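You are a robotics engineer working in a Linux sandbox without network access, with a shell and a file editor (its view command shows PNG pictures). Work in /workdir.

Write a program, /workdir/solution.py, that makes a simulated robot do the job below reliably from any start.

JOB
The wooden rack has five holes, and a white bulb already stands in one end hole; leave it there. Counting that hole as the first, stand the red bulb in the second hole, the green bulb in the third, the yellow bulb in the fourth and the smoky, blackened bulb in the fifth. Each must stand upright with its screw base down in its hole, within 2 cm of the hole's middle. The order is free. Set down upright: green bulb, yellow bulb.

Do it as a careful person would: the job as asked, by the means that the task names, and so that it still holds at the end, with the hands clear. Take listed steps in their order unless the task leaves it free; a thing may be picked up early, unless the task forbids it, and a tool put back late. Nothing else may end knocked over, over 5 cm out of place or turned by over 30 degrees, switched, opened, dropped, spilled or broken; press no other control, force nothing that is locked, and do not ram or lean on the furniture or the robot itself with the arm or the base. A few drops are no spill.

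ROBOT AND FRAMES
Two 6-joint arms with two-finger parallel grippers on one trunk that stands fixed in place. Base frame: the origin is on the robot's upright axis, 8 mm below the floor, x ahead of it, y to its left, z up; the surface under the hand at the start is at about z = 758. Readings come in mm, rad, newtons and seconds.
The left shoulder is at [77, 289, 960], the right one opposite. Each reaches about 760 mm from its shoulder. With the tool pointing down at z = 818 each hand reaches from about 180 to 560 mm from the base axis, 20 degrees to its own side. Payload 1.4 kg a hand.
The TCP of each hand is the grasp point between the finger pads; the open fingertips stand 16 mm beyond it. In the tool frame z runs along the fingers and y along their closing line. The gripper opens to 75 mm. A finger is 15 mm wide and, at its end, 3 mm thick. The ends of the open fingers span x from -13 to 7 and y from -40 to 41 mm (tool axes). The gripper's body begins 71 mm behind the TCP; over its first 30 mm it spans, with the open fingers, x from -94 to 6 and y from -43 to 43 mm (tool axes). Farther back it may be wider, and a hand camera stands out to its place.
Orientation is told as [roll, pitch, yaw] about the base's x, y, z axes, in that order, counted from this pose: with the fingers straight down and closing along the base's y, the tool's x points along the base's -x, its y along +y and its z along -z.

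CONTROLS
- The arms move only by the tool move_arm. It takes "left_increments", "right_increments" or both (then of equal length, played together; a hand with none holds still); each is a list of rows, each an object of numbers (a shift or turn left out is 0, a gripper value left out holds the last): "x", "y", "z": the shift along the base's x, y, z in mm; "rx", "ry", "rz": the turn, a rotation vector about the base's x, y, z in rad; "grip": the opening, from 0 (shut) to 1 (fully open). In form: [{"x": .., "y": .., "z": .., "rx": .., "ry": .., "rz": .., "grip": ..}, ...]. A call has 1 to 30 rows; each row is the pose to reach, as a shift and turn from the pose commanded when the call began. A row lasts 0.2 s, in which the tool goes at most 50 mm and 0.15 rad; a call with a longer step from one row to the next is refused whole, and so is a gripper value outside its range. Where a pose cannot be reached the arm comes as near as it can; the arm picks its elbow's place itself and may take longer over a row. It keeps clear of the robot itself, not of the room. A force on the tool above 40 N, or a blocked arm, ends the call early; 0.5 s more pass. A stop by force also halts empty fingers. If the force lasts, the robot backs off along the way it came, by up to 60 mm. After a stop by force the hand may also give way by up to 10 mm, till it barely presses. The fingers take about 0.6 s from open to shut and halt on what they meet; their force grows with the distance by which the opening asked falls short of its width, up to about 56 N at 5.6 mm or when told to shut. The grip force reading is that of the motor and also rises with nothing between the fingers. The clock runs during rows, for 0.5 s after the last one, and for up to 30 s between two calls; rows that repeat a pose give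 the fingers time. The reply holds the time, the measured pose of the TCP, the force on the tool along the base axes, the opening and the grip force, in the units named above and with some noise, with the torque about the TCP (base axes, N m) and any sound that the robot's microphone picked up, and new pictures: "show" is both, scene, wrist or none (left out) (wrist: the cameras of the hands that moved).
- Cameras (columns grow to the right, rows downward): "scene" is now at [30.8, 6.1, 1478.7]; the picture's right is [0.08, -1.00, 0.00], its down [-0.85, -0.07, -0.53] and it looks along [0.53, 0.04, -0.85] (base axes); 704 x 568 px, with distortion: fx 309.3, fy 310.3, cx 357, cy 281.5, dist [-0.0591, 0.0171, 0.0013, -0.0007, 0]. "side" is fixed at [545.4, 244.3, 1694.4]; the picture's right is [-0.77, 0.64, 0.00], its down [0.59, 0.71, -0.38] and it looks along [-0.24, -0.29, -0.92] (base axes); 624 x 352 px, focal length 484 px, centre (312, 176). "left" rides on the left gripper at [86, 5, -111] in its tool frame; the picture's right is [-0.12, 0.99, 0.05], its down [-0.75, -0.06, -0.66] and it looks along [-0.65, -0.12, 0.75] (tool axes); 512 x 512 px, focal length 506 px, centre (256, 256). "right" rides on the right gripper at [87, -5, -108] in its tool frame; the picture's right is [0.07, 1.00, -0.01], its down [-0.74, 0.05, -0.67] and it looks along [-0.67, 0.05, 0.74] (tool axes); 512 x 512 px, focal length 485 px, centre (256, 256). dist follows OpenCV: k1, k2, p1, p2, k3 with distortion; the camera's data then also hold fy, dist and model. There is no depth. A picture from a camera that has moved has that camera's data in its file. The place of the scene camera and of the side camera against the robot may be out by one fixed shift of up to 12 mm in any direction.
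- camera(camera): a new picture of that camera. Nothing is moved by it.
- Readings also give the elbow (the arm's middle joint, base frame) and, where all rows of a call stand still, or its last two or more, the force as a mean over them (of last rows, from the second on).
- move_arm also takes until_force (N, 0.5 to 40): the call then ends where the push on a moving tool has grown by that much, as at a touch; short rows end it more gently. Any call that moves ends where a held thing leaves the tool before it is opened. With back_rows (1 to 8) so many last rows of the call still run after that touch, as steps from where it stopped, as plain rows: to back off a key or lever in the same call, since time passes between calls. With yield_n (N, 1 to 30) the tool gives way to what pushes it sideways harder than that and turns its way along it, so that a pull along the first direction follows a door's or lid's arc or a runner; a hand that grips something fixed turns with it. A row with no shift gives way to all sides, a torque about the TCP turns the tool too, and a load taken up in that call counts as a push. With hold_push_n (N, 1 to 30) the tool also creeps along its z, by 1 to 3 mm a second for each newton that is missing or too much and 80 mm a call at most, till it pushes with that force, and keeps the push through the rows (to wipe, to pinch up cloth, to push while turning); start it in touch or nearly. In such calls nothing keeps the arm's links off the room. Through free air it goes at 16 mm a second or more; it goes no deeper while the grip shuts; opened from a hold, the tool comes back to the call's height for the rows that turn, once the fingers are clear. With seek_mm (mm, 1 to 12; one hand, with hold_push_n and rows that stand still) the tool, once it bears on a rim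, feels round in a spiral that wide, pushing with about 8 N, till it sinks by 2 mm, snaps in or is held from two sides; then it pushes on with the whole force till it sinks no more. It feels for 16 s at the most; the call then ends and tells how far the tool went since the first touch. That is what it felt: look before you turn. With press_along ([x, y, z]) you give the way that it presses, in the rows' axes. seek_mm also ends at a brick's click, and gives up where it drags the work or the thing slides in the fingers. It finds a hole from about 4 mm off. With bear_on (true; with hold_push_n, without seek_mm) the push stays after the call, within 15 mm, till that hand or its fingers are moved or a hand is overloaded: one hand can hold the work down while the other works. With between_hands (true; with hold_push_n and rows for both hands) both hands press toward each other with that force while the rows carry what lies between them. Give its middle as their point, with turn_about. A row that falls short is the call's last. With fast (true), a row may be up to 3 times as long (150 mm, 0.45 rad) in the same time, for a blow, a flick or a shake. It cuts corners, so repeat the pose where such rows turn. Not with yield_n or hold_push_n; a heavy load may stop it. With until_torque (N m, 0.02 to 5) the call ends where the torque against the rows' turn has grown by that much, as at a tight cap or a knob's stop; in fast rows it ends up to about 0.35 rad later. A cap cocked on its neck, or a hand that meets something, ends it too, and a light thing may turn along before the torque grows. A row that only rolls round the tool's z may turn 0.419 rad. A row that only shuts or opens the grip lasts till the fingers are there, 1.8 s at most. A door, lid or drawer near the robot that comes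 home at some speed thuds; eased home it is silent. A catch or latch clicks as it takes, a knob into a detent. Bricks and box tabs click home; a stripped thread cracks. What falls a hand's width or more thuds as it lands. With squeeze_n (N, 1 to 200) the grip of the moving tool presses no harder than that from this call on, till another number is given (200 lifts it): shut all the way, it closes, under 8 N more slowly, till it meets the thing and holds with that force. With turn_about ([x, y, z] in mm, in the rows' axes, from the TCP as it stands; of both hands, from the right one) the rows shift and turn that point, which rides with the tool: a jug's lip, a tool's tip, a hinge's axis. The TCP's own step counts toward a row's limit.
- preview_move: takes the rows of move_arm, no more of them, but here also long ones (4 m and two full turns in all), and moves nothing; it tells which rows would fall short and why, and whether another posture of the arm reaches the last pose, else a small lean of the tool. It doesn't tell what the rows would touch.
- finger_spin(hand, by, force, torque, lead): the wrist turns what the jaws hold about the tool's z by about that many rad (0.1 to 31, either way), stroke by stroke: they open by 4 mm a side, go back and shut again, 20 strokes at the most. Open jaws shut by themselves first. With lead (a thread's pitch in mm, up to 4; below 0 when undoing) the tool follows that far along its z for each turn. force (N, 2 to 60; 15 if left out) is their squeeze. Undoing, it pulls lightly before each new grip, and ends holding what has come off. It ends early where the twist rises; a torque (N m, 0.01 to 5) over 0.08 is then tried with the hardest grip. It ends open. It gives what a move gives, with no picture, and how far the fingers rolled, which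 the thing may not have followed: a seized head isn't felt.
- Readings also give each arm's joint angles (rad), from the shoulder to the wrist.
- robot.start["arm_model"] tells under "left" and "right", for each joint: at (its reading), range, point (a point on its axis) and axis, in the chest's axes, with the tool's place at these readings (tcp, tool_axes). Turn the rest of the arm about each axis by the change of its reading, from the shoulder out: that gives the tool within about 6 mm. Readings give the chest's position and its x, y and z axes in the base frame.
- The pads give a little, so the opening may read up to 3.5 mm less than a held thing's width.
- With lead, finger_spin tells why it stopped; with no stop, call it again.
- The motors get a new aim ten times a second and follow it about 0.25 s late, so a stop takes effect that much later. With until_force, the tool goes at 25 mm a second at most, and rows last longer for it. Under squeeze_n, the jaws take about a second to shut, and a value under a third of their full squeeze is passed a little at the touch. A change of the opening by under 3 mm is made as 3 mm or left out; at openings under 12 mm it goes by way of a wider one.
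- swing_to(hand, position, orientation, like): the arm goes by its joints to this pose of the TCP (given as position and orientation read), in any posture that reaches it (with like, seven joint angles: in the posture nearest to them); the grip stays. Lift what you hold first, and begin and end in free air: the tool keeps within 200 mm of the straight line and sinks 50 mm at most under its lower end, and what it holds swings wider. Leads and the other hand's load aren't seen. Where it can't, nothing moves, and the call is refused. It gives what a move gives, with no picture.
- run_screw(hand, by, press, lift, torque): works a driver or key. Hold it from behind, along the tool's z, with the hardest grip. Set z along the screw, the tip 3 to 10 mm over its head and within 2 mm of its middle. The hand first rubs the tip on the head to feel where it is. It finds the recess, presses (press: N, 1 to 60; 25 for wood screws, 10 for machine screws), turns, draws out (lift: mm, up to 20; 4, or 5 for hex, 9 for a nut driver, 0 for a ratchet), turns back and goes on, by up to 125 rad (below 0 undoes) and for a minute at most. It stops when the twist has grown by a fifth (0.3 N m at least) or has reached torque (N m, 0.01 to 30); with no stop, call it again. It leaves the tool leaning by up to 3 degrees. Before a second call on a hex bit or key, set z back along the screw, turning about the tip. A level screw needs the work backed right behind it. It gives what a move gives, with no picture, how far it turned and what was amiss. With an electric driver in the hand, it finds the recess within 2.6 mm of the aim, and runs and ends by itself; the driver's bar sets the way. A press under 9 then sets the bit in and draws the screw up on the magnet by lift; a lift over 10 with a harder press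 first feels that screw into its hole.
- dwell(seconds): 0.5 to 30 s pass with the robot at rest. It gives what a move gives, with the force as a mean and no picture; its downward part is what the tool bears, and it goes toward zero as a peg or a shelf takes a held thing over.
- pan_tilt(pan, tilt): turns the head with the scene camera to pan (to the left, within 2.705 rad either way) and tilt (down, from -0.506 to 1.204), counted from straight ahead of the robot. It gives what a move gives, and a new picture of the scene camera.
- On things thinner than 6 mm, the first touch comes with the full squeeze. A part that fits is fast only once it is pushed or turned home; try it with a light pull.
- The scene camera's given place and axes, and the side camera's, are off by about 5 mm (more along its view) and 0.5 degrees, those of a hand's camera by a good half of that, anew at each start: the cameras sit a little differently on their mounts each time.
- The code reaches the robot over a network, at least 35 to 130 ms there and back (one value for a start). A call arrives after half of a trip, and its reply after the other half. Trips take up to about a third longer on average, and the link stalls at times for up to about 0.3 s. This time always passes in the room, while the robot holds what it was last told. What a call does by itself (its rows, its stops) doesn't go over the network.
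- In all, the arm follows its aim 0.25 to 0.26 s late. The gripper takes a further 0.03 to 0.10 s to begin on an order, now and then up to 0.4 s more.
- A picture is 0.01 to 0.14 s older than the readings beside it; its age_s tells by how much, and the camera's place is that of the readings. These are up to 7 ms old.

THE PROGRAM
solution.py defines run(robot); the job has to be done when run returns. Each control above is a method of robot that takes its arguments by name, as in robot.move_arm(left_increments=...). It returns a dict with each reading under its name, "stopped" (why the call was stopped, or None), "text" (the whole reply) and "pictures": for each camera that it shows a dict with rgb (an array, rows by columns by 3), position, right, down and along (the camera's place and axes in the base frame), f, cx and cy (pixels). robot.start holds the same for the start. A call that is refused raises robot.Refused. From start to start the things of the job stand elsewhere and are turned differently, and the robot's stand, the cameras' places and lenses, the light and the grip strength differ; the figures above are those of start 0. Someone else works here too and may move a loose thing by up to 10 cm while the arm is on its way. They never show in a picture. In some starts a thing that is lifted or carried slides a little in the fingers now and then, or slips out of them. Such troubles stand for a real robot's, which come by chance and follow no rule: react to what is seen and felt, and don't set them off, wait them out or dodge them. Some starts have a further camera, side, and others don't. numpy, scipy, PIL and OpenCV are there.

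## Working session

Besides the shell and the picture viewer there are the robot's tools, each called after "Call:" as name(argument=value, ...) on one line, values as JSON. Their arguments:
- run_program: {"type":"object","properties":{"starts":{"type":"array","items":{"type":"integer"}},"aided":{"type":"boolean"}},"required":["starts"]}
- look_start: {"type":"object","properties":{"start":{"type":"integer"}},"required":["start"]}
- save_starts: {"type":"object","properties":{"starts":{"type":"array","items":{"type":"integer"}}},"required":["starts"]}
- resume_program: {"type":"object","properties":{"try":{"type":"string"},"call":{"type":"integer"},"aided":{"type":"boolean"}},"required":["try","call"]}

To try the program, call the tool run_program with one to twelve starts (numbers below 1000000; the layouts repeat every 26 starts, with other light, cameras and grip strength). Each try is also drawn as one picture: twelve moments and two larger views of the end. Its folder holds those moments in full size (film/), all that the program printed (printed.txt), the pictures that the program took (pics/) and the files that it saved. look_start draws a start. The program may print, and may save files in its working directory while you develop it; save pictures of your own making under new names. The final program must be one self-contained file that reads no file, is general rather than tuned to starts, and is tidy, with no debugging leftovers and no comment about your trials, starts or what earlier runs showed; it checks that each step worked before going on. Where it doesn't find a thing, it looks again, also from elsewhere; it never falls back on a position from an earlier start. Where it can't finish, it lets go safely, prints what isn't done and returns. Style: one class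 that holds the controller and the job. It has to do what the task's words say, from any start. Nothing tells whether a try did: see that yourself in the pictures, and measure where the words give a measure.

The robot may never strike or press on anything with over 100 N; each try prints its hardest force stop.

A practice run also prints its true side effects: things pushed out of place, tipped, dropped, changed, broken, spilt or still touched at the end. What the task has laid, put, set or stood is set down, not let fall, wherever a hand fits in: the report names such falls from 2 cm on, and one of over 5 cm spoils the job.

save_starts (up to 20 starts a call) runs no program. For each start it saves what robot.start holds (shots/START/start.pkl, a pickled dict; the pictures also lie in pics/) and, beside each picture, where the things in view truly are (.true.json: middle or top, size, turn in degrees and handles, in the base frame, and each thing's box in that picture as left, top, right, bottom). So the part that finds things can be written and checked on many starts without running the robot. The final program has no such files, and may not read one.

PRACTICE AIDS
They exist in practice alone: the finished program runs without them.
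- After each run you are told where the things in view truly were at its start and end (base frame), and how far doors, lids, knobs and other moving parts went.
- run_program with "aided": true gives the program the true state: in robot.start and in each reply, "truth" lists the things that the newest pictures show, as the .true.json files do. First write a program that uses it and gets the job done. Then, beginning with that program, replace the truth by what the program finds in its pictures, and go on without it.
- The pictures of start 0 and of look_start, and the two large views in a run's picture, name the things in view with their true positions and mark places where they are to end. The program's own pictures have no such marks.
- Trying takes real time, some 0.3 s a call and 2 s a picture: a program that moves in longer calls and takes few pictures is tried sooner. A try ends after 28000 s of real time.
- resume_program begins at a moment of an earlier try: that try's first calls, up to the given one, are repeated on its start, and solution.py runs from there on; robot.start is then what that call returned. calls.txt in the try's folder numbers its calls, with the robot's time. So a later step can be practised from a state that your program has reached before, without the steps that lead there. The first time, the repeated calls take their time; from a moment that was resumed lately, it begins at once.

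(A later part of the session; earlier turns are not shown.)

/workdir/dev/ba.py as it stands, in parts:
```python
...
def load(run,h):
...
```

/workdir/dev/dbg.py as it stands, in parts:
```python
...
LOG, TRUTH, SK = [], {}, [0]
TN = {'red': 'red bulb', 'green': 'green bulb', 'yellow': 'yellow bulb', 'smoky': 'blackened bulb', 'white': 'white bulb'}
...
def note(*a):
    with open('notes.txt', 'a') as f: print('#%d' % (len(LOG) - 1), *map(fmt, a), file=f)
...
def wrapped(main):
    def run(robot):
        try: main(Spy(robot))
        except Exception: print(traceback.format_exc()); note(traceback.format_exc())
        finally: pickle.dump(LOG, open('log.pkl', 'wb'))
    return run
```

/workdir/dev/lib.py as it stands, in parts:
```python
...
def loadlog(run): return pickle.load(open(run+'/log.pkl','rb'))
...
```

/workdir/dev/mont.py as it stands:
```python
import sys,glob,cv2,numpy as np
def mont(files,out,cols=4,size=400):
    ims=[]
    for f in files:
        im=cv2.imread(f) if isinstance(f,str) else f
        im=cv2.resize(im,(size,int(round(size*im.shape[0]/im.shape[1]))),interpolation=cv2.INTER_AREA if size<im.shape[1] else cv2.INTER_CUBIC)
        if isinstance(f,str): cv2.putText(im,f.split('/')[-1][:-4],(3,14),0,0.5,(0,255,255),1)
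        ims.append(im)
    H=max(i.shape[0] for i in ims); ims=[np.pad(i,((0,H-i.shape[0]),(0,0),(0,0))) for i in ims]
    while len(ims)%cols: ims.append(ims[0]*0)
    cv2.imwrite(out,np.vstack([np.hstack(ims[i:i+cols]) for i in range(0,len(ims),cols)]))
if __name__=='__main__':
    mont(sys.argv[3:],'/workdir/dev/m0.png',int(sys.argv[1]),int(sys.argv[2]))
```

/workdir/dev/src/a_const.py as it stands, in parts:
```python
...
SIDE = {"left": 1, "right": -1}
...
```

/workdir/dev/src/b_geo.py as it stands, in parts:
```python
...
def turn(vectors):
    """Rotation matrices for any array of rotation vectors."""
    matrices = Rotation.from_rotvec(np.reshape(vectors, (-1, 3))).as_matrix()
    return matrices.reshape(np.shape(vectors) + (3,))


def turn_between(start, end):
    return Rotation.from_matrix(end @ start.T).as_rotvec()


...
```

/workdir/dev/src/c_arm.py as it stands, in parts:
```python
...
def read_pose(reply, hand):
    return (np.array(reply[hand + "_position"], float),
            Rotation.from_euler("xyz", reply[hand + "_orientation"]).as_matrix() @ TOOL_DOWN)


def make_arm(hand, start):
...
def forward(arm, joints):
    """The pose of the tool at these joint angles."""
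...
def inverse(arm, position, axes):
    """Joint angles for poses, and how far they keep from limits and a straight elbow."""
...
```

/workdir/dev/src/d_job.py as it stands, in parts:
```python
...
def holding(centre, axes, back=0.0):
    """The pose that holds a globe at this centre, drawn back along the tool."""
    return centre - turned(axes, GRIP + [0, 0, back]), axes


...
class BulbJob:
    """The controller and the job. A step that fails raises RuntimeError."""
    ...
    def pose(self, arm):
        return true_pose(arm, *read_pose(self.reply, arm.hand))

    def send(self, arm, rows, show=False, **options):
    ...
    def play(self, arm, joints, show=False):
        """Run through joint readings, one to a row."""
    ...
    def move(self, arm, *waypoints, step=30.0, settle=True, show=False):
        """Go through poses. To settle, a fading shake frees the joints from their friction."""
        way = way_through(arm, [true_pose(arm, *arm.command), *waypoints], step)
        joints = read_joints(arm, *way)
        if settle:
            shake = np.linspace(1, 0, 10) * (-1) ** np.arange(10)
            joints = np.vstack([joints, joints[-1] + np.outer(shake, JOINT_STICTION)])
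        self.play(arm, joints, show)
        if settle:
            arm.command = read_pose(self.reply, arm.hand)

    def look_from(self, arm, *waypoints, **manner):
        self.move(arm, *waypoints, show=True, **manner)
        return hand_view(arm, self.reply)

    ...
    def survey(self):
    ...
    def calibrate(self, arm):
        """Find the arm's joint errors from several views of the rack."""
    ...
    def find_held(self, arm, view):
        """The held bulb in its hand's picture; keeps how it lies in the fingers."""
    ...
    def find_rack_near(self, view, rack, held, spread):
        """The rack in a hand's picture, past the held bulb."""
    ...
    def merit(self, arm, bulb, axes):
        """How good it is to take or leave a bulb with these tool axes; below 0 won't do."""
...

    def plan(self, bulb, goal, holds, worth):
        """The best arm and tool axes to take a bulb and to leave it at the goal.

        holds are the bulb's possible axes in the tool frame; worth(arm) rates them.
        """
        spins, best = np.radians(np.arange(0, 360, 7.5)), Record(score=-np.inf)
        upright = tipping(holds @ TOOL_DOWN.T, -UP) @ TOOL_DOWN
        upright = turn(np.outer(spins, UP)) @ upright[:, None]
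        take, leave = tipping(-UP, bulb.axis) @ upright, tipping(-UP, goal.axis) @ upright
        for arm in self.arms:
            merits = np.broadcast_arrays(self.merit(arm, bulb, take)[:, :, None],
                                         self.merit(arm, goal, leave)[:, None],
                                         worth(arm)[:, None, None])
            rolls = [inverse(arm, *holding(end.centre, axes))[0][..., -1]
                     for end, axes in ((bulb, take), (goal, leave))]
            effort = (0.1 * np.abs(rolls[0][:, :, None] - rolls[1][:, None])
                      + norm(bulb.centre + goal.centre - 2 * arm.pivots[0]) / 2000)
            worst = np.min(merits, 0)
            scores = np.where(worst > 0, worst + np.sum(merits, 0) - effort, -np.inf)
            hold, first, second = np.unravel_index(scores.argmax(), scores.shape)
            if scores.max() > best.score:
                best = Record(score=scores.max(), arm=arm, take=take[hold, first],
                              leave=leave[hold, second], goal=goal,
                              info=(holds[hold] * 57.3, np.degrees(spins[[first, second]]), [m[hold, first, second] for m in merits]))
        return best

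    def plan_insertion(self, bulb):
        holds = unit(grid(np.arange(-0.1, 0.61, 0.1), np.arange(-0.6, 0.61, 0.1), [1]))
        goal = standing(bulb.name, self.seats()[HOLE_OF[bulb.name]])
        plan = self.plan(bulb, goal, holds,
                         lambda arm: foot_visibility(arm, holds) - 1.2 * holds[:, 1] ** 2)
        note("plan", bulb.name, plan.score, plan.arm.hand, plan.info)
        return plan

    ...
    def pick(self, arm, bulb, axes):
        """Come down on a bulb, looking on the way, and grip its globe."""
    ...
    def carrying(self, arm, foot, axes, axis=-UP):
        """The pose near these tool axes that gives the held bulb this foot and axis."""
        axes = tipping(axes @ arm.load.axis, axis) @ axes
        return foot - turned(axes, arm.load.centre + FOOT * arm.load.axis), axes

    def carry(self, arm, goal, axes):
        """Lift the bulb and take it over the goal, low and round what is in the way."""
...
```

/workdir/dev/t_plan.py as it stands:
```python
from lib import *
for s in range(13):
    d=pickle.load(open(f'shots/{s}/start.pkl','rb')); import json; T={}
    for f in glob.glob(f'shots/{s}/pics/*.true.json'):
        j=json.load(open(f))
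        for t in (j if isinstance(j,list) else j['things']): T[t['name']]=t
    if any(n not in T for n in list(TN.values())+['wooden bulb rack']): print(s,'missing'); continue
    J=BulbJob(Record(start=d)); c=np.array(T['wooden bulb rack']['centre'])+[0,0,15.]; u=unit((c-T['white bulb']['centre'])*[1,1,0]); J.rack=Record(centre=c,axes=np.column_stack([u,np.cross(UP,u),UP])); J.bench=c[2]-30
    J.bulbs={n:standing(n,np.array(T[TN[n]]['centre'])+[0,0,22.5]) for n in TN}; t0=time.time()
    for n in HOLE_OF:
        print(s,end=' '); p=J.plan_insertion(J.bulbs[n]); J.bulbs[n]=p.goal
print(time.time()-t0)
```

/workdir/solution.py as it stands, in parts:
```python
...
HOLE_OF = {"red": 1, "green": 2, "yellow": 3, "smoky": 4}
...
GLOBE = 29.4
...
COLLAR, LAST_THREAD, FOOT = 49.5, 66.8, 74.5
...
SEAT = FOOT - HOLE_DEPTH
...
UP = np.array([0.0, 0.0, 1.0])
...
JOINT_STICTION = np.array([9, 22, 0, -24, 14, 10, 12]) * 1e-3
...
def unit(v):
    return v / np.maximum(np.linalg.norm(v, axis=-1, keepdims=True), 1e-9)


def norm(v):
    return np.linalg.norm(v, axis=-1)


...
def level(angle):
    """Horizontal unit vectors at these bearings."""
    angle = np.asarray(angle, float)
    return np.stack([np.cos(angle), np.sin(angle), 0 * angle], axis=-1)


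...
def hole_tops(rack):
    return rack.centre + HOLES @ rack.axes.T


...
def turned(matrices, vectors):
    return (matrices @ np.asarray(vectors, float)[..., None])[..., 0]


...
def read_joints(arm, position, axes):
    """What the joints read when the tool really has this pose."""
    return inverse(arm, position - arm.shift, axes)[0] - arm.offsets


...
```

Call:
run_program(starts=[0,2], aided=true)

```text
start 0: the program ran to its end; ended at 125 s after 28 calls; force stops 0; side effects: red bulb is still touched; picture: runs/008_start0/film.png
truly, at the start (base frame, mm): red bulb middle [307.0, 280.0, 810.0], turned -74.0 degrees; wooden bulb rack middle [504.0, -15.0, 773.0], turned -84.0 degrees; green bulb middle [373.0, 122.0, 810.0], turned -7.0 degrees; yellow bulb middle [398.0, -77.0, 810.0], turned -87.0 degrees; blackened bulb middle [324.0, -171.0, 810.0], turned 79.0 degrees; empty hole of the bulb rack top [517.0, -151.0, 766.0], turned -84.0 degrees; white bulb middle [491.0, 120.0, 818.0], turned -27.0 degrees; taped-off cord end middle [659.0, 122.0, 761.0], turned 98.0 degrees
truly, at the end (base frame, mm): red bulb middle [504.0, 45.0, 840.0], turned -96.0 degrees; wooden bulb rack middle [504.0, -15.0, 773.0], turned -85.0 degrees; green bulb middle [373.0, 122.0, 810.0], turned -7.0 degrees; yellow bulb middle [398.0, -77.0, 810.0], turned -87.0 degrees; blackened bulb middle [324.0, -171.0, 810.0], turned 79.0 degrees; empty hole of the bulb rack top [517.0, -151.0, 766.0], turned -85.0 degrees; white bulb middle [491.0, 120.0, 818.0], turned -27.0 degrees; long red wire middle [782.0, 177.0, 770.0]; taped brown cord middle [852.0, 70.0, 762.0]; long blue wire end middle [845.0, -54.0, 759.0], turned -8.0 degrees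; thin blue wire middle [812.0, 235.0, 766.0]; pale red wire middle [831.0, 212.0, 766.0]; white banner offcut middle [759.0, -259.0, 758.0], its own corners [[574.0, 26.0, 758.0], [845.0, -567.0, 758.0], [898.0, -544.0, 758.0], [761.0, -42.0, 759.0]], 100% lying open; looped blue wire middle [852.0, 176.0, 761.0]; red holder tail middle [454.0, -675.0, 763.0]; short blue wire middle [839.0, 218.0, 772.0]
truly, parts that move: test clamp lid turns from 0 (shut) to 100 (open) degrees: -0 at the start, -0 to -0 on the way, -0 at the end

start 2: the program ran to its end; ended at 124 s after 28 calls; force stops 0; side effects: red bulb is still touched; picture: runs/008_start2/film.png
truly, at the start (base frame, mm): red bulb middle [345.0, 265.0, 801.0], turned -98.0 degrees; wooden bulb rack middle [512.0, 49.0, 764.0], turned -83.0 degrees; green bulb middle [388.0, 148.0, 801.0], turned -178.0 degrees; yellow bulb middle [410.0, -5.0, 801.0], turned -84.0 degrees; blackened bulb middle [452.0, -259.0, 801.0], turned 110.0 degrees; empty hole of the bulb rack top [527.0, -86.0, 757.0], turned -83.0 degrees; white bulb middle [496.0, 184.0, 809.0], turned 167.0 degrees
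truly, at the end (base frame, mm): red bulb middle [514.0, 113.0, 832.0], turned -113.0 degrees; wooden bulb rack middle [512.0, 49.0, 764.0], turned -83.0 degrees; green bulb middle [388.0, 148.0, 801.0], turned -178.0 degrees; yellow bulb middle [410.0, -5.0, 801.0], turned -84.0 degrees; blackened bulb middle [452.0, -259.0, 801.0], turned 110.0 degrees; empty hole of the bulb rack top [527.0, -86.0, 757.0], turned -83.0 degrees; white bulb middle [496.0, 184.0, 809.0], turned 167.0 degrees; taped-off cord end middle [664.0, 209.0, 754.0], turned -32.0 degrees; short blue wire end middle [805.0, 90.0, 751.0], turned -32.0 degrees; long red wire middle [794.0, 261.0, 761.0]; long blue wire end middle [845.0, 11.0, 751.0], turned -28.0 degrees; taped brown cord middle [859.0, 167.0, 754.0]; white banner offcut middle [781.0, -168.0, 750.0], its own corners [[582.0, 107.0, 750.0], [883.0, -471.0, 750.0], [935.0, -445.0, 750.0], [772.0, 49.0, 752.0]], 100% lying open; black lamp holder middle [437.0, -692.0, 769.0], turned -5.0 degrees; looped blue wire middle [851.0, 271.0, 753.0]; red holder tail middle [499.0, -599.0, 755.0]
truly, parts that move: test clamp lid turns from 0 (shut) to 100 (open) degrees: -0 at the start, -0 to -0 on the way, -0 at the end
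```

```bash
cd /workdir; cat runs/008_start0/notes.txt runs/008_start2/notes.txt; python dev/mont.py 4 400 runs/008_start0/sk*.png $(ls runs/008_start0/pics/*left.png | tail -1) runs/008_start2/sk*.png $(ls runs/008_start2/pics/*left.png | tail -1)
```

```text
#7 cal left [2.2 1.  3.3 2.8] [-0.7 -0.6  0.  -0.3 -1.2 -0.9 -0.8] [-12.2   4.4  -0.6]
#12 cal right [3.  1.4 2.9 2.2] [ 0.6 -1.1 -0.   0.5  1.8  1.6 -2.7] [ 3.5  5.3 -1.6]
#14 plan red 3.16 left ([ 11.  -11.   55.1] [300.  277.5] (1.00 1.00 0.76))
#15 loose red (([-1.8 -1.4 -2.8] [ -0.1  -0.4 -57.3] 0.83) ([ 10.5 -13.9 -20.3] [ -2.3 -42.  -38.9] 0.69) ([-23.1  18.9  28.2] [  0.3  -0.2 -57.3] 0.28))
#16 loose red (([ 1.3 -0.6  0.4] [  0.3  -0.6 -57.3] 0.82))
#18 loose red (([ 1.1  0.4 -0.4] [  0.5  -0.7 -57.3] 0.81))
#18 at grip [-0.6  1.5  1. ]
#19 carry 11.73 [ 0.2  0.  85. ]
#21 held [-3.4  0.5 -4.3] [ 10.1 -10.4  55.4] lean [ 0.4 -0.7] 0.92
#21 rack [ 1.3 -1.8 -0.2] [-0.4 -0.  -0.1] 0.31
#21 foot [-2.6  1.2 19.7] true tilt 1
#22 held [-3.3  0.4 -4.4] [ 10.  -10.4  55.5] lean [ 0.2 -0.1] 0.92
#22 rack [ 0.4 -1.2 -0.5] [ 0.2 -0.   0. ] 0.44
#22 foot [ 0.7  1.  11.7] true tilt 1
#23 held [-3.2  0.4 -4.5] [ 10.  -10.4  55.5] lean [ 0.4 -0.1] 0.90
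#23 rack [-0.4 -1.8 -0.1] [ 0.1 -0.  -0.2] 0.56
#23 foot [0.6 1.1 7.5] true tilt 1
#24 down [ 3.8 -1.4  2.5] (6.50 -4.50 7.30)
#25 spiral [ 4.6 -1.   2.5] (-12.50 6.60 3.40) (502.00 46.00 840.00) 1
#26 spiral [ 6.7 -2.8  2.6] (-8.10 4.30 2.50) (504.00 45.00 840.00) 2
#27 spiral [ 6.8 -3.3  2.5] (-8.30 5.70 3.10) (504.00 45.00 840.00) 1
#28 spiral [ 7.7 -2.6  2.7] (-5.40 3.40 3.00) (504.00 45.00 840.00) 1
#7 cal left [2.7 2.  3.5 1.5] [ 0.1 -1.1 -0.   0.6  1.9 -0.3 -1.3] [ 4.3  7.6 -4. ]
#12 cal right [2.2 3.9 2.5 3.5] [ 0.  -0.1 -0.   0.   4.   0.2  1.3] [10.6 -0.7 -6.2]
#14 plan red 3.61 left ([16.5 -0.  54.9] [315. 300.] (1.00 1.00 1.00))
#15 loose red (([-4.8  0.8 -4.3] [  0.5   0.3 -57.3] 0.87) ([ 13.8 -19.3 -38.2] [  5.4 -46.5 -33. ] 0.50) ([-17.1  21.7  21.5] [  0.2   0.3 -57.3] 0.31))
#16 loose red (([-0.3 -1.4  0.8] [  0.7  -0.1 -57.3] 0.91))
#18 loose red (([ 0.1 -0.8 -0.7] [  1.   -0.6 -57.3] 0.90))
#18 at grip [ 0.2 -1.3  0.4]
#19 carry 17.84 [ 0.2  0.  85. ]
#21 held [-1.6 -2.1 -6.2] [14.9  0.7 55.3] lean [ 1.7 -1.2] 0.88
#21 rack [-1.6 -3.6 -1.9] [-0.1 -0.1 -0.2] 0.43
#21 foot [ 2.2  1.9 26. ] true tilt 0
#22 held [-1.7 -2.1 -6.2] [15.1  0.7 55.3] lean [-0.4  0.3] 0.86
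#22 rack [-0.3  0.5  0.7] [-0.1  0.   0.1] 0.24
#22 foot [-1.1  0.6  8.9] true tilt 2
#23 held [-1.9 -2.1 -6. ] [15.2  0.6 55.2] lean [-0.3  0.1] 0.79
#23 rack [-0.   0.2 -0.2] [ 0.1 -0.  -0. ] 0.24
#23 foot [-1.3 -0.1  4.7] true tilt 2
#24 down [ 3.8 -2.1  2. ] (8.20 -2.30 6.70)
#25 spiral [ 3.6 -3.3  1.7] (-6.70 3.40 3.00) (509.00 113.00 832.00) 1
#26 spiral [ 7.6 -3.9  1.6] (-8.50 4.00 3.40) (513.00 112.00 832.00) 2
#27 spiral [ 9.4 -4.5  1.6] (-7.20 3.00 2.30) (514.00 113.00 832.00) 1
#28 spiral [10.1 -3.5  1.7] (-2.60 0.70 3.20) (514.00 113.00 832.00) 1
```

View /workdir/dev/m0.png

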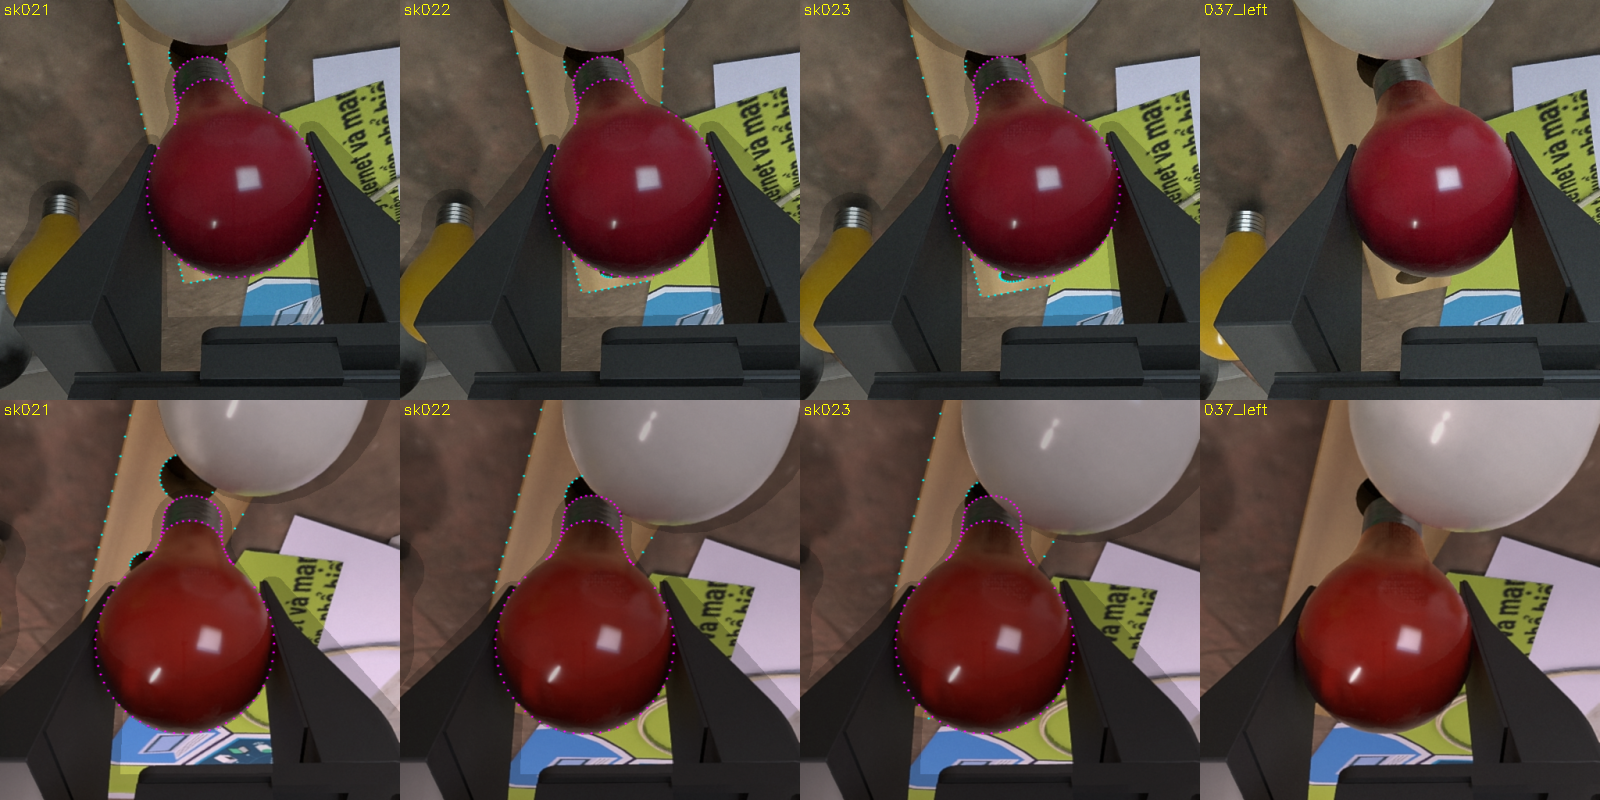

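```bash
cd /workdir && cat > dev/t_stiff.py <<'EOF'
from lib import *
np.set_printoptions(precision=2)
for run in ['runs/008_start0','runs/008_start2','runs/007_start11','runs/007_start27','runs/007_start30','runs/004_start0','runs/004_start12']:
    log=loadlog(run)
    for h in SIDE:
        arm=make_arm(h,log[0][2]); p,R=arm.command; E=[];TQ=[]
        for n,k,r in log[1:]:
            if h+'_increments' not in k: continue
            row=k[h+'_increments'][-1]; p=p+[row.get(a,0) for a in 'xyz']; R=turn([row.get('r'+a,0) for a in 'xyz'])@R
            q=inverse(arm,*read_pose(r,h))[0]; qc=inverse(arm,p,R)[0]
            P,A=forward(arm,q+1e-4*np.eye(7)); P0,A0=forward(arm,q); J=np.c_[(P-P0)/1000,turn_between(A0,A)]/1e-4
            E.append(qc-q); TQ.append(J@np.r_[r[h+'_contact_force'],r[h+'_wrist_torque']])
        if len(E)<8: continue
        E=np.array(E);TQ=np.array(TQ); j=[0,1,3,4,5,6]
        print(run,h,len(E),'K',np.array([-np.polyfit(E[:,i],TQ[:,i],1)[0] for i in j]),'r',np.array([np.corrcoef(E[:,i],TQ[:,i])[0,1] for i in j]),'range',np.ptp(E,axis=0)[j]*500)
EOF
python dev/t_stiff.py
```

```text
runs/008_start0 left 20 K [53.39 38.94 76.58 54.61  1.52  8.57] r [-0.35 -0.49 -0.44 -0.47 -0.05 -0.08] range [ 2.79 20.14 13.82 15.09  6.63  2.91]
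runs/008_start2 left 20 K [ -4.5   37.83 203.26   7.35   5.23  11.8 ] r [ 0.03 -0.49 -0.88 -0.07 -0.14 -0.3 ] range [ 3.07 19.18 13.56 17.75  6.41  5.83]
runs/007_start11 left 10 K [ 41.27 -20.85  57.96 -67.59 -14.1    5.46] r [-0.55  0.46 -0.66  0.53  0.63 -0.27] range [ 4.34 17.98 20.62 11.46  7.91  7.88]
runs/007_start11 right 11 K [ 22.54 -29.61  99.35   6.55  -5.94   0.79] r [-0.54  0.69 -0.66 -0.16  0.26 -0.06] range [10.95 17.14 13.19 37.02  8.43 14.76]
runs/007_start27 left 10 K [ 12.44 -18.61  19.86  -7.65  -6.31   7.37] r [-0.23  0.33 -0.25  0.07  0.19 -0.26] range [ 4.45 14.46 25.65 15.31  5.36  7.53]
runs/007_start27 right 11 K [ 45.14 -38.06  37.03  -2.6  -14.33   4.87] r [-0.55  0.74 -0.45  0.03  0.33 -0.24] range [ 7.19 13.8  27.79 15.79  5.73 10.43]
runs/007_start30 left 10 K [ 21.29 -39.9  113.94 -65.84 -18.5    8.62] r [-0.35  0.61 -0.88  0.38  0.6  -0.39] range [ 7.63 13.75 15.52 10.02  7.36 11.45]
runs/007_start30 right 11 K [  21.8   -53.27  102.35 -106.15  -16.22    4.83] r [-0.33  0.83 -0.9   0.86  0.65 -0.16] range [ 6.35 19.71 23.1  17.63  8.8   7.42]Traceback (most recent call last):
  File "/workdir/dev/t_stiff.py", line 4, in <module>
    log=loadlog(run)
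  File "/workdir/dev/lib.py", line 5, in loadlog
    def loadlog(run): return pickle.load(open(run+'/log.pkl','rb'))
                                         ~~~~^^^^^^^^^^^^^^^^^^^^^
FileNotFoundError: [Errno 2] No such file or directory: 'runs/004_start0/log.pkl'
```

```bash
cd /workdir && cat > dev/t_stiff.py <<'EOF'
from lib import *
for run in sys.argv[1:]:
    log=loadlog(run)
    for h in ['left']:
        arm=make_arm(h,log[0][2]); p,R=arm.command; j=[0,1,3,4,5,6]
        for i,(n,k,r) in enumerate(log):
            if h+'_increments' not in k: continue
            row=k[h+'_increments'][-1]; p=p+[row.get(a,0) for a in 'xyz']; R=turn([row.get('r'+a,0) for a in 'xyz'])@R
            q=inverse(arm,*read_pose(r,h))[0]; qc=inverse(arm,p,R)[0]
            P,A=forward(arm,q+1e-4*np.eye(7)); P0,A0=forward(arm,q); J=np.c_[(P-P0)/1000,turn_between(A0,A)]/1e-4
            if i>14: print(i,'e',(qc-q)[j]*1e3,'dp',p-P0,'tau*10',10*(J@np.r_[r[h+'_contact_force'],r[h+'_wrist_torque']])[j],'Jz',J[j,2]*1e3)
EOF
python dev/t_stiff.py runs/008_*
```

```text
15 e [ 2.6 -2.5  2.9 -1.8  0.1  2.9] dp [-0.3 -0.6 -0.3] tau*10 [ 1.7  1.4  3.4  1.5 -1.1  0.1] Jz [   0.  -188.6 -287.1  -35.6   25.8   -7.4]
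16 e [ 1.2 -3.4  0.8  0.   2.5  1.4] dp [-0.   0.1  0.6] tau*10 [-0.5  1.3 -1.4 -2.8 -0.1 -0.3] Jz [   0.  -208.9 -259.5  -28.8   30.3   -7.5]
17 e [  1.5   8.    8.2 -10.7   4.2   2.7] dp [-1.1  0.5 -3.4] tau*10 [-0.3 -2.3  0.3  3.5  0.9 -0.1] Jz [   0.  -215.3 -256.4  -31.    30.4   -7.8]
18 e [ 1.6  0.8 -2.2  0.6  2.5  0.8] dp [ 0.6 -0.1  0.4] tau*10 [-0.7  2.9  7.5  4.1  0.1  0.8] Jz [   0.  -223.7 -225.5  -29.3   30.7   -7.7]
19 e [ 2.2  0.7 -2.2  0.6  3.2  3.4] dp [ 0.5 -0.2  0.4] tau*10 [ 0.   0.9  4.8  3.4 -0.1  0.7] Jz [   0.  -223.8 -225.5  -29.4   30.7   -7.7]
20 e [ 1.3  1.9 -5.4 -2.9  1.6 -0.7] dp [ 2.1 -0.4  1.2] tau*10 [-0.5  2.3  4.7  2.5  0.2  0.1] Jz [   0.  -224.4 -279.9  -28.    30.9   -7.5]
21 e [-1.3 -3.3 -9.2 -0.5  1.5 -1.8] dp [ 2.8 -0.7  4.2] tau*10 [-1.7  9.3 10.1  5.9  0.1  1.2] Jz [   0.  -478.6 -279.4  -27.7   30.5   -7.4]
22 e [-0.7 -2.9 -4.9 -2.1  1.3  0.4] dp [ 2.  -0.6  2.9] tau*10 [ 2.2  0.6 -3.1 -3.7 -0.8 -0.5] Jz [   0.  -483.  -277.1  -25.4   31.7   -7.3]
23 e [-2.9  2.2 -9.7  3.1 -2.1 -0.8] dp [1.9 0.1 1.5] tau*10 [ 3.4  4.6  6.1  4.2 -1.7  0.6] Jz [   0.  -483.5 -276.8  -25.5   32.3   -7.4]
24 e [ -1.5  21.4  18.  -25.   -2.2   1.5] dp [ -0.9   1.  -14.8] tau*10 [  4.5 -42.  -39.8 -19.4  -0.   -3.3] Jz [   0.  -486.6 -279.4  -28.5   32.    -7.8]
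25 e [  2.7  31.9  -0.4 -27.1  -3.2   0.9] dp [  1.6  -3.3 -14.9] tau*10 [ 1.6 -1.8 27.8 33.2 -0.2  4.7] Jz [   0.  -487.8 -277.3  -26.    32.3   -7.5]
26 e [  0.8  35.7  -8.2 -21.3  -9.1  -0.4] dp [  1.8  -3.5 -15.1] tau*10 [ 0.9 -2.5 17.1 21.5 -0.2  3.2] Jz [   0.  -490.4 -277.9  -26.3   33.2   -7.7]
27 e [  0.1  24.8  11.2 -23.7  -4.5   1.6] dp [ -0.5  -0.7 -14.8] tau*10 [-4.4 -4.6 17.9 23.4  1.4  2.8] Jz [   0.  -490.3 -279.3  -28.    32.5   -7.8]
28 e [  0.   22.9  13.9 -11.7  -5.1   0.1] dp [ -3.4   1.2 -14.9] tau*10 [-2.5 -7.9  8.7 14.6  1.1  2.6] Jz [   0.  -489.8 -281.9  -31.    32.4   -8.2]
15 e [ 0.2 -2.1 -1.9  0.8 -1.  -2.5] dp [ 0.5 -0.1  1. ] tau*10 [-1.4  0.7  0.8  0.   0.8  0.3] Jz [   0.  -230.7 -272.8  -24.    -4.    -0.7]
16 e [ 0.5 -1.2 -0.8 -5.6  2.7  5.1] dp [1.6 0.  0.6] tau*10 [-0.4  3.1  8.7  5.2  0.1  0.1] Jz [   0.  -252.9 -250.6  -25.1   -3.9   -0.4]
17 e [ 5.1  5.1  8.7 -3.7  6.   8.6] dp [-3.1 -0.4 -3.4] tau*10 [ -0.4  -6.7 -10.1  -3.3  -0.3  -0.8] Jz [   0.  -261.8 -250.5  -30.6   -3.9   -1. ]
18 e [-0.3 -2.6 -1.1  0.8  0.2  3.4] dp [ 0.5 -0.1  0.9] tau*10 [-0.8 -1.9 -7.8 -5.   0.3 -0.6] Jz [   0.  -266.9 -220.7  -27.7   -3.    -0.7]
19 e [ 0.1 -3.3  0.1 -1.3  0.8  2.2] dp [ 0.7 -0.1  0.9] tau*10 [ 1.3  2.1  3.1  1.6 -0.5 -0.5] Jz [   0.  -266.7 -220.3  -27.3   -3.1   -0.6]
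20 e [ 2.4 -4.4 -1.2 -0.2  0.8  1.7] dp [ 0.3 -0.6  1.5] tau*10 [ 1.2  2.7  5.1  1.9 -0.8  0.3] Jz [   0.  -268.2 -277.5  -26.5   -3.3   -0.5]
21 e [-0.6 -2.   0.6  0.5  2.1  1.1] dp [0.1 0.6 0.7] tau*10 [ 3.6 -5.  -8.1 -5.8 -1.5 -0.1] Jz [   0.  -464.9 -277.8  -28.    -3.6   -0.6]
22 e [ 0.1 -2.6 -0.6 -2.6  1.2 -1. ] dp [ 1.1 -0.2  1.4] tau*10 [ 2.9 12.3 17.5 11.6 -1.1  1.5] Jz [   0.  -464.5 -267.4  -18.5   -2.2    0.2]
23 e [-0.2 -3.  -4.4 -2.4  1.6 -0.5] dp [ 2.2 -0.5  2.6] tau*10 [-2.8  8.6 12.2  8.   1.3  0.6] Jz [   0.  -464.  -267.6  -19.6   -2.6    0.1]
24 e [ -1.1  18.3  21.3 -31.1   1.9   0.1] dp [ -0.6   1.2 -13.6] tau*10 [ -5.  -39.7 -41.7 -20.9   1.7  -2.9] Jz [   0.  -467.9 -272.6  -25.3   -2.5   -0.5]
25 e [  1.9  31.5  -3.6 -25.8   2.1  -2.6] dp [  3.1  -1.8 -13.3] tau*10 [-1.9 -4.9 14.1 18.   0.9  1.3] Jz [   0.  -468.6 -271.4  -23.8   -2.6   -0.3]
26 e [  2.2  31.5  -4.4 -21.4  -6.8  -0.9] dp [  1.6  -3.1 -13.2] tau*10 [-1.5 -4.5 18.5 22.6  0.7  2.3] Jz [   0.  -472.2 -272.8  -24.8   -1.1   -0.7]
27 e [ 1.6 30.2 -3.2 -5.1 -1.5  0.4] dp [ -1.8  -0.4 -13.3] tau*10 [ 0.5 -1.6 16.7 18.5 -0.4  2. ] Jz [   0.  -473.  -276.2  -28.7   -1.9   -1. ]
28 e [ 1.7 27.9  0.5  4.4  0.8  0.4] dp [ -4.6   1.1 -13.4] tau*10 [  1.8 -11.6  -0.6   5.9  -0.6   0.9] Jz [   0.  -472.5 -278.2  -31.3   -2.3   -1.2]
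```

```bash
cd /workdir && python - <<'EOF'
s=open('dev/src/d_job.py').read()
s=s.replace('''        self.play(arm, joints, show)
        if settle:
            arm.command = read_pose(self.reply, arm.hand)
''','''        self.play(arm, joints, show)
''')
s=s.replace('''    def plan(self, bulb, goal, holds, worth):''','''    def sight_merit(self, arm, goal, axes):
        """How freely the hand camera sees the spot under the goal past other bulbs."""
        spot = goal.centre - SEAT * UP
        sight = unit(holding(goal.centre + 35 * UP, axes)[0] + turned(axes, arm.camera.eye) - spot)
        gaps = [norm(np.cross(sight, bulb.centre - spot)) - GLOBE
                for bulb in self.bulbs.values() if bulb.name != goal.name]
        return np.clip(0.4 + np.min(gaps, 0) / 25, 0.05, 1)

    def plan(self, bulb, goal, holds, worth):''')
s=s.replace('''self.merit(arm, goal, leave)[:, None],
''','''self.merit(arm, goal, leave)[:, None],
                                         self.sight_merit(arm, goal, leave)[:, None],
''')
open('dev/src/d_job.py','w').write(s)
EOF
python dev/t_plan.py | head -60
cat > dev/x2.py <<'EOF'
def main(robot):
    J = BulbJob(robot); J.survey(); name = 'yellow'
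    arm = J.plan_insertion(J.bulbs[name]).arm; J.calibrate(arm); J.arms = [arm]
    bulb = J.bulbs[name]; plan = J.plan_insertion(bulb)
    J.pick(arm, bulb, plan.take)
    view = J.carry(arm, plan.goal.centre, plan.leave)
    rack = J.rack; rng = np.random.default_rng(int(J.bench * 10))
    def foot():
        p, R = J.pose(arm); return p + R @ (arm.load.centre + FOOT * arm.load.axis) - hole
    def joints(f, axis=-UP): return read_joints(arm, *J.carrying(arm, f, plan.leave, axis))
    def press(q):
        p, R = forward(arm, q + 1e-3 * np.vstack([np.zeros(7), np.eye(7)])); z = (p + R @ (arm.load.centre + FOOT * arm.load.axis))[:, 2]
        lever = (z[1:] - z[0]) / 1e-3; return -lever / (lever @ lever)
    alt = lambda n: (-1.) ** np.arange(n)
    for trial, (method, off) in enumerate(itertools.product('BAC', [(0, 0), (0, 0), (2.5, 0), (-2.5, 0), (0, 2.5), (0, -2.5)])):
        held = J.find_held(arm, view); rack = J.find_rack_near(view, rack, held, 15); hole = hole_tops(rack)[HOLE_OF[name]]
        out = rack.axes[:, 1] * np.sign(rack.axes[0, 1]); aim = hole + off[0] * out + off[1] * np.cross(UP, out); res = []
        if method == 'A':
            axis = unit(-UP + 0.14 * out)
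            J.move(arm, J.carrying(arm, aim + 5 * out + 8 * UP, plan.leave, axis), step=6); res.append(foot())
            q = joints(aim + 5 * out + 2 * UP, axis); P = press(q) * 22
            J.play(arm, q + np.outer(np.linspace(0, 1, 8), P) + np.outer(alt(8) * np.linspace(.7, 0, 8), JOINT_STICTION)); res.append(foot())
            J.play(arm, np.array([joints(aim + s * out, axis) for s in np.linspace(5, -8, 20)]) + P + np.outer(alt(20) * np.minimum(np.linspace(4, 0, 20), .8), JOINT_STICTION)); res.append(foot())
        if method == 'B':
            J.move(arm, J.carrying(arm, aim + 6 * UP, plan.leave), step=6); res.append(foot())
            q = joints(aim); P = press(q) * 22
            J.play(arm, q + np.outer(np.linspace(0, 1, 8), P) + np.outer(alt(8) * np.linspace(.7, 0, 8), JOINT_STICTION), show=trial < 2); res.append(foot()); c = aim.copy()
            for k in range(3):
                if foot()[2] < -4: break
                c[:2] -= 0.7 * (foot() + hole - aim)[:2]
                J.play(arm, np.array([joints(c + r * level(i * 1.3)) for i, r in enumerate(np.linspace(10, 0, 24))]) + P); res.append(foot())
        if method == 'C':
            J.move(arm, J.carrying(arm, aim + 4 * UP, plan.leave), step=6); res.append(foot())
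            try: J.send(arm, [{'z': 0.0}] * 3, hold_push_n=4, seek_mm=7, press_along=[0, 0, -1])
            except RuntimeError as e: note(str(e))
            res.append(foot()); note(J.reply['text'][:300].replace('\n', ' '))
            arm.command = read_pose(J.reply, arm.hand)
        note('RES', method, off, *res, 'tilt', TRUTH[TN[name]]['tilt'], np.array(TRUTH[TN[name]]['centre']), np.array(TRUTH['wooden bulb rack']['centre']))
        f = foot(); J.move(arm, J.carrying(arm, hole + f * [1, 1, 0] + 25 * UP, plan.leave), step=6)
        if method == 'C': arm.command = read_pose(J.reply, arm.hand)
        view = J.look_from(arm, J.carrying(arm, hole + 22 * UP, plan.leave), step=6)
run = wrapped(main)
EOF
cat dev/src/*.py dev/dbg.py dev/x2.py > solution.py
```

```text
0 plan red 4.14 left ([ 10.8 -16.2  53.9] [330.  307.5] (1.00 1.00 1.00 0.76))
0 plan green 4.16 right ([10.8 16.2 53.9] [105.   82.5] (1.00 1.00 1.00 0.84))
0 plan yellow 4.28 right ([ 11.  -11.   55.1] [315.  307.5] (1.00 1.00 1.00 0.87))
0 plan smoky 4.34 right ([ 11.  -11.   55.1] [315.  307.5] (1.00 1.00 1.00 0.87))
1 plan red 4.07 left ([15.4 20.5 51.3] [75.  67.5] (1.00 0.89 1.00 0.85))
1 plan green 4.26 right ([24.7 14.8 49.5] [75.  67.5] (1.00 1.00 1.00 0.92))
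1 plan yellow 4.42 right ([20.9 10.5 52.3] [97.5 90. ] (1.00 1.00 1.00 0.96))
1 plan smoky 4.48 right ([21.2  5.3 53. ] [60.  67.5] (1.00 1.00 1.00 0.99))
2 plan red 4.42 left ([ 15.8 -15.8  52.7] [322.5 307.5] (1.00 1.00 1.00 0.91))
2 plan green 4.38 right ([29.4  4.9 49. ] [67.5 75. ] (1.00 1.00 1.00 0.99))
2 plan yellow 4.49 right ([29.5 -0.  49.1] [90.  82.5] (1.00 1.00 1.00 1.00))
2 plan smoky 4.54 right ([29.5 -0.  49.1] [60.  82.5] (1.00 1.00 1.00 1.00))
3 plan red 4.42 left ([ 16.2 -10.8  53.9] [322.5 300. ] (1.00 1.00 0.95 0.96))
3 plan green 4.51 right ([21.3 -0.  53.2] [90.  67.5] (1.00 1.00 1.00 1.00))
3 plan yellow 4.52 right ([21.3 -0.  53.2] [82.5 67.5] (1.00 1.00 1.00 1.00))
3 plan smoky 4.60 right ([16.5 -0.  54.9] [67.5 67.5] (1.00 1.00 1.00 1.00))
4 plan red 4.41 left ([ 15.8 -15.8  52.7] [322.5 307.5] (1.00 1.00 1.00 0.91))
4 plan green 4.33 left ([ 15.8 -15.8  52.7] [300.  307.5] (1.00 1.00 1.00 0.91))
4 plan yellow 4.32 right ([20.5 15.4 51.3] [105. 105.] (1.00 1.00 1.00 0.91))
4 plan smoky 4.46 right ([20.9 10.5 52.3] [60. 75.] (1.00 1.00 1.00 0.96))
5 plan red 3.82 left ([ 20.9 -10.5  52.3] [300. 300.] (1.00 0.68 0.95 0.96))
5 plan green 4.15 right ([15.8 15.8 52.7] [82.5 67.5] (1.00 1.00 1.00 0.84))
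5 plan yellow 4.24 right ([15.8 15.8 52.7] [82.5 67.5] (1.00 1.00 1.00 0.84))
5 plan smoky 4.31 right ([15.8 15.8 52.7] [ 90. 105.] (1.00 1.00 1.00 0.84))
6 plan red 3.77 left ([10.1 25.2 50.4] [82.5 75. ] (1.00 0.76 1.00 0.77))
6 plan green 4.10 right ([24.1 19.3 48.3] [112.5 105. ] (1.00 0.93 1.00 0.86))
6 plan yellow 4.37 right ([20.9 10.5 52.3] [75.  67.5] (1.00 0.95 1.00 0.96))
6 plan smoky 4.46 right ([20.9 10.5 52.3] [75.  67.5] (1.00 1.00 1.00 0.96))
7 plan red 4.18 left ([ 15.8 -15.8  52.7] [315.  307.5] (1.00 1.00 1.00 0.83))
7 plan green 3.87 left ([ 15.4 -20.5  51.3] [285.  292.5] (1.00 0.90 0.82 0.84))
7 plan yellow 4.00 right ([ 10.5 -20.9  52.3] [307.5 307.5] (1.00 0.91 1.00 0.80))
7 plan smoky 4.11 right ([ 10.8 -16.2  53.9] [292.5 307.5] (1.00 1.00 1.00 0.81))
8 plan red 4.31 left ([15.8 15.8 52.7] [90. 75.] (1.00 1.00 1.00 0.91))
8 plan green 4.33 left ([ 15.8 -15.8  52.7] [285. 300.] (1.00 1.00 0.99 0.91))
8 plan yellow 4.16 right ([15.8 15.8 52.7] [105.   97.5] (1.00 0.88 1.00 0.90))
8 plan smoky 4.34 right ([16.2 10.8 53.9] [82.5 90. ] (1.00 1.00 1.00 0.92))
9 plan red 4.35 left ([10.8 16.2 53.9] [82.5 75. ] (1.00 1.00 1.00 0.90))
9 plan green 4.31 left ([10.8 16.2 53.9] [75.  67.5] (1.00 0.97 1.00 0.90))
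9 plan yellow 4.47 right ([29.5 -0.  49.1] [67.5 60. ] (1.00 1.00 1.00 1.00))
9 plan smoky 4.57 right ([21.3 -0.  53.2] [60. 60.] (1.00 1.00 1.00 1.00))
10 plan red 4.43 left ([20.5 15.4 51.3] [105.  75.] (1.00 1.00 1.00 0.91))
10 plan green 4.35 left ([ 16.2 -10.8  53.9] [307.5 307.5] (1.00 0.94 1.00 0.96))
10 plan yellow 4.17 left ([ 20.5 -15.4  51.3] [300.  307.5] (1.00 0.89 1.00 0.91))
10 plan smoky 4.43 right ([20.9 10.5 52.3] [67.5 75. ] (1.00 1.00 1.00 0.96))
11 plan red 4.18 left ([27.9 18.6 46.5] [75. 60.] (1.00 0.93 1.00 0.87))
11 plan green 4.47 right ([21.2  5.3 53. ] [90.  67.5] (1.00 1.00 1.00 0.99))
11 plan yellow 4.60 right ([21.3 -0.  53.2] [60. 60.] (1.00 1.00 1.00 1.00))
11 plan smoky 4.56 right ([21.3 -0.  53.2] [67.5 67.5] (1.00 1.00 1.00 1.00))
12 plan red 4.35 left ([20.5 15.4 51.3] [97.5 67.5] (1.00 1.00 1.00 0.91))
12 plan green 4.19 left ([ 20.5 -15.4  51.3] [292.5 300. ] (1.00 0.87 1.00 0.91))
12 plan yellow 3.83 left ([ 27.1 -22.6  45.2] [285. 300.] (1.00 0.79 1.00 0.81))
12 plan smoky 3.48 right ([  5.3 -21.2  53. ] [292.5 285. ] (1.00 0.95 1.00 0.49))
2.460681676864624
```

Call:
run_program(starts=[0,2,6], aided=true)

```text
start 0: the program ran to its end; ended at 423 s after 99 calls; force stops 0; side effects: yellow bulb is still touched; picture: runs/009_start0/film.png
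truly, at the start (base frame, mm): red bulb middle [307.0, 280.0, 810.0], turned -74.0 degrees; wooden bulb rack middle [504.0, -15.0, 773.0], turned -84.0 degrees; green bulb middle [373.0, 122.0, 810.0], turned -7.0 degrees; yellow bulb middle [398.0, -77.0, 810.0], turned -87.0 degrees; blackened bulb middle [324.0, -171.0, 810.0], turned 79.0 degrees; empty hole of the bulb rack top [517.0, -151.0, 766.0], turned -84.0 degrees; white bulb middle [491.0, 120.0, 818.0], turned -27.0 degrees; taped-off cord end middle [659.0, 122.0, 761.0], turned 98.0 degrees
truly, at the end (base frame, mm): red bulb middle [307.0, 280.0, 810.0], turned -74.0 degrees; wooden bulb rack middle [477.0, -20.0, 773.0], turned -93.0 degrees; green bulb middle [373.0, 122.0, 810.0], turned -7.0 degrees; yellow bulb middle [476.0, -88.0, 860.0], turned -100.0 degrees; blackened bulb middle [324.0, -171.0, 810.0], turned 79.0 degrees; empty hole of the bulb rack top [470.0, -156.0, 766.0], turned -93.0 degrees; white bulb middle [485.0, 115.0, 818.0], turned -36.0 degrees; test clamp lid middle [368.0, 612.0, 794.0], turned to -0.0 degrees (shut 0.0, open 100.0); taped-off cord end middle [659.0, 122.0, 761.0], turned 98.0 degrees; white banner offcut middle [759.0, -259.0, 758.0], its own corners [[574.0, 26.0, 758.0], [845.0, -567.0, 758.0], [898.0, -544.0, 758.0], [761.0, -42.0, 759.0]], 100% lying open; short blue wire end middle [796.0, -3.0, 759.0], turned -35.0 degrees; long blue wire end middle [845.0, -54.0, 759.0], turned -8.0 degrees; green printed banner middle [672.0, -340.0, 759.0], its own corners [[560.0, -14.0, 758.0], [569.0, -754.0, 758.0], [899.0, -576.0, 759.0], [776.0, -280.0, 759.0]], 100% lying open; long red wire middle [782.0, 177.0, 770.0]; taped brown cord middle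 [852.0, 70.0, 762.0]
truly, parts that move: test clamp lid turns from 0 (shut) to 100 (open) degrees: -0 at the start, -0 to -0 on the way, -0 at the end

start 2: the program ran to its end; ended at 462 s after 101 calls; force stops 0; side effects: yellow bulb is still touched; picture: runs/009_start2/film.png
truly, at the start (base frame, mm): red bulb middle [345.0, 265.0, 801.0], turned -98.0 degrees; wooden bulb rack middle [512.0, 49.0, 764.0], turned -83.0 degrees; green bulb middle [388.0, 148.0, 801.0], turned -178.0 degrees; yellow bulb middle [410.0, -5.0, 801.0], turned -84.0 degrees; blackened bulb middle [452.0, -259.0, 801.0], turned 110.0 degrees; empty hole of the bulb rack top [527.0, -86.0, 757.0], turned -83.0 degrees; white bulb middle [496.0, 184.0, 809.0], turned 167.0 degrees
truly, at the end (base frame, mm): red bulb middle [345.0, 265.0, 801.0], turned -98.0 degrees; wooden bulb rack middle [482.0, 20.0, 764.0], turned -91.0 degrees; green bulb middle [388.0, 148.0, 801.0], turned -178.0 degrees; yellow bulb middle [480.0, -55.0, 862.0], turned -88.0 degrees; blackened bulb middle [452.0, -259.0, 801.0], turned 110.0 degrees; empty hole of the bulb rack top [479.0, -116.0, 757.0], turned -91.0 degrees; white bulb middle [485.0, 156.0, 809.0], turned 159.0 degrees; white banner offcut middle [781.0, -168.0, 750.0], its own corners [[582.0, 107.0, 750.0], [883.0, -471.0, 750.0], [935.0, -445.0, 750.0], [772.0, 49.0, 752.0]], 100% lying open; taped-off cord end middle [664.0, 209.0, 754.0], turned -32.0 degrees; test clamp lid middle [344.0, 682.0, 786.0], turned to -0.0 degrees (shut 0.0, open 100.0); short blue wire end middle [805.0, 90.0, 751.0], turned -32.0 degrees; long blue wire end middle [845.0, 11.0, 751.0], turned -28.0 degrees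; green printed banner middle [698.0, -253.0, 750.0], its own corners [[570.0, 67.0, 750.0], [617.0, -671.0, 750.0], [937.0, -477.0, 751.0], [799.0, -187.0, 751.0]], 100% lying open; taped brown cord middle [859.0, 167.0, 754.0]; long red wire middle [794.0, 261.0, 761.0]
truly, parts that move: test clamp lid turns from 0 (shut) to 100 (open) degrees: -0 at the start, -0 to -0 on the way, -0 at the end

start 6: the program ran to its end; ended at 40 s after 10 calls; force stops 0; side effects: none; picture: runs/009_start6/film.png
truly, at the start (base frame, mm): red bulb middle [436.0, 241.0, 794.0], turned -89.0 degrees; wooden bulb rack middle [592.0, -51.0, 758.0], turned -91.0 degrees; green bulb middle [476.0, 0.0, 794.0], turned 83.0 degrees; yellow bulb middle [423.0, -119.0, 794.0], turned 86.0 degrees; blackened bulb middle [398.0, -198.0, 794.0], turned 86.0 degrees; empty hole of the bulb rack top [590.0, -187.0, 751.0], turned -91.0 degrees; white bulb middle [594.0, 85.0, 803.0], turned -144.0 degrees; test clamp lid middle [474.0, 581.0, 779.0], turned to -0.0 degrees (shut 0.0, open 100.0)
truly, at the end (base frame, mm): red bulb middle [436.0, 241.0, 794.0], turned -89.0 degrees; wooden bulb rack middle [592.0, -51.0, 758.0], turned -91.0 degrees; green bulb middle [476.0, 0.0, 794.0], turned 83.0 degrees; yellow bulb middle [423.0, -119.0, 794.0], turned 86.0 degrees; blackened bulb middle [398.0, -198.0, 794.0], turned 86.0 degrees; empty hole of the bulb rack top [590.0, -187.0, 751.0], turned -91.0 degrees; white bulb middle [594.0, 85.0, 803.0], turned -144.0 degrees; test clamp lid middle [474.0, 581.0, 779.0], turned to -0.0 degrees (shut 0.0, open 100.0); taped-off cord end middle [735.0, 52.0, 747.0], turned 3.0 degrees; white banner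 offcut middle [811.0, -313.0, 743.0], its own corners [[644.0, -17.0, 743.0], [878.0, -625.0, 743.0], [932.0, -606.0, 743.0], [826.0, -96.0, 745.0]], 100% lying open
truly, parts that move: test clamp lid turns from 0 (shut) to 100 (open) degrees: -0 at the start, -0 to -0 on the way, -0 at the end
Traceback (most recent call last):
  File "solution.py", line 1022, in run
    try: main(Spy(robot))
         ~~~~^^^^^^^^^^^^
  File "solution.py", line 1030, in main
    J.pick(arm, bulb, plan.take)
    ~~~~~~^^^^^^^^^^^^^^^^^^^^^^
  File "solution.py", line 935, in pick
    bulb = self.find_loose(self.look_from(arm, holding(bulb.centre, axes), step=10), bulb, 8)
  File "solution.py", line 833, in find_loose
    raise RuntimeError(f"the {bulb.name} bulb is not where it was")
RuntimeError: the yellow bulb is not where it was
```

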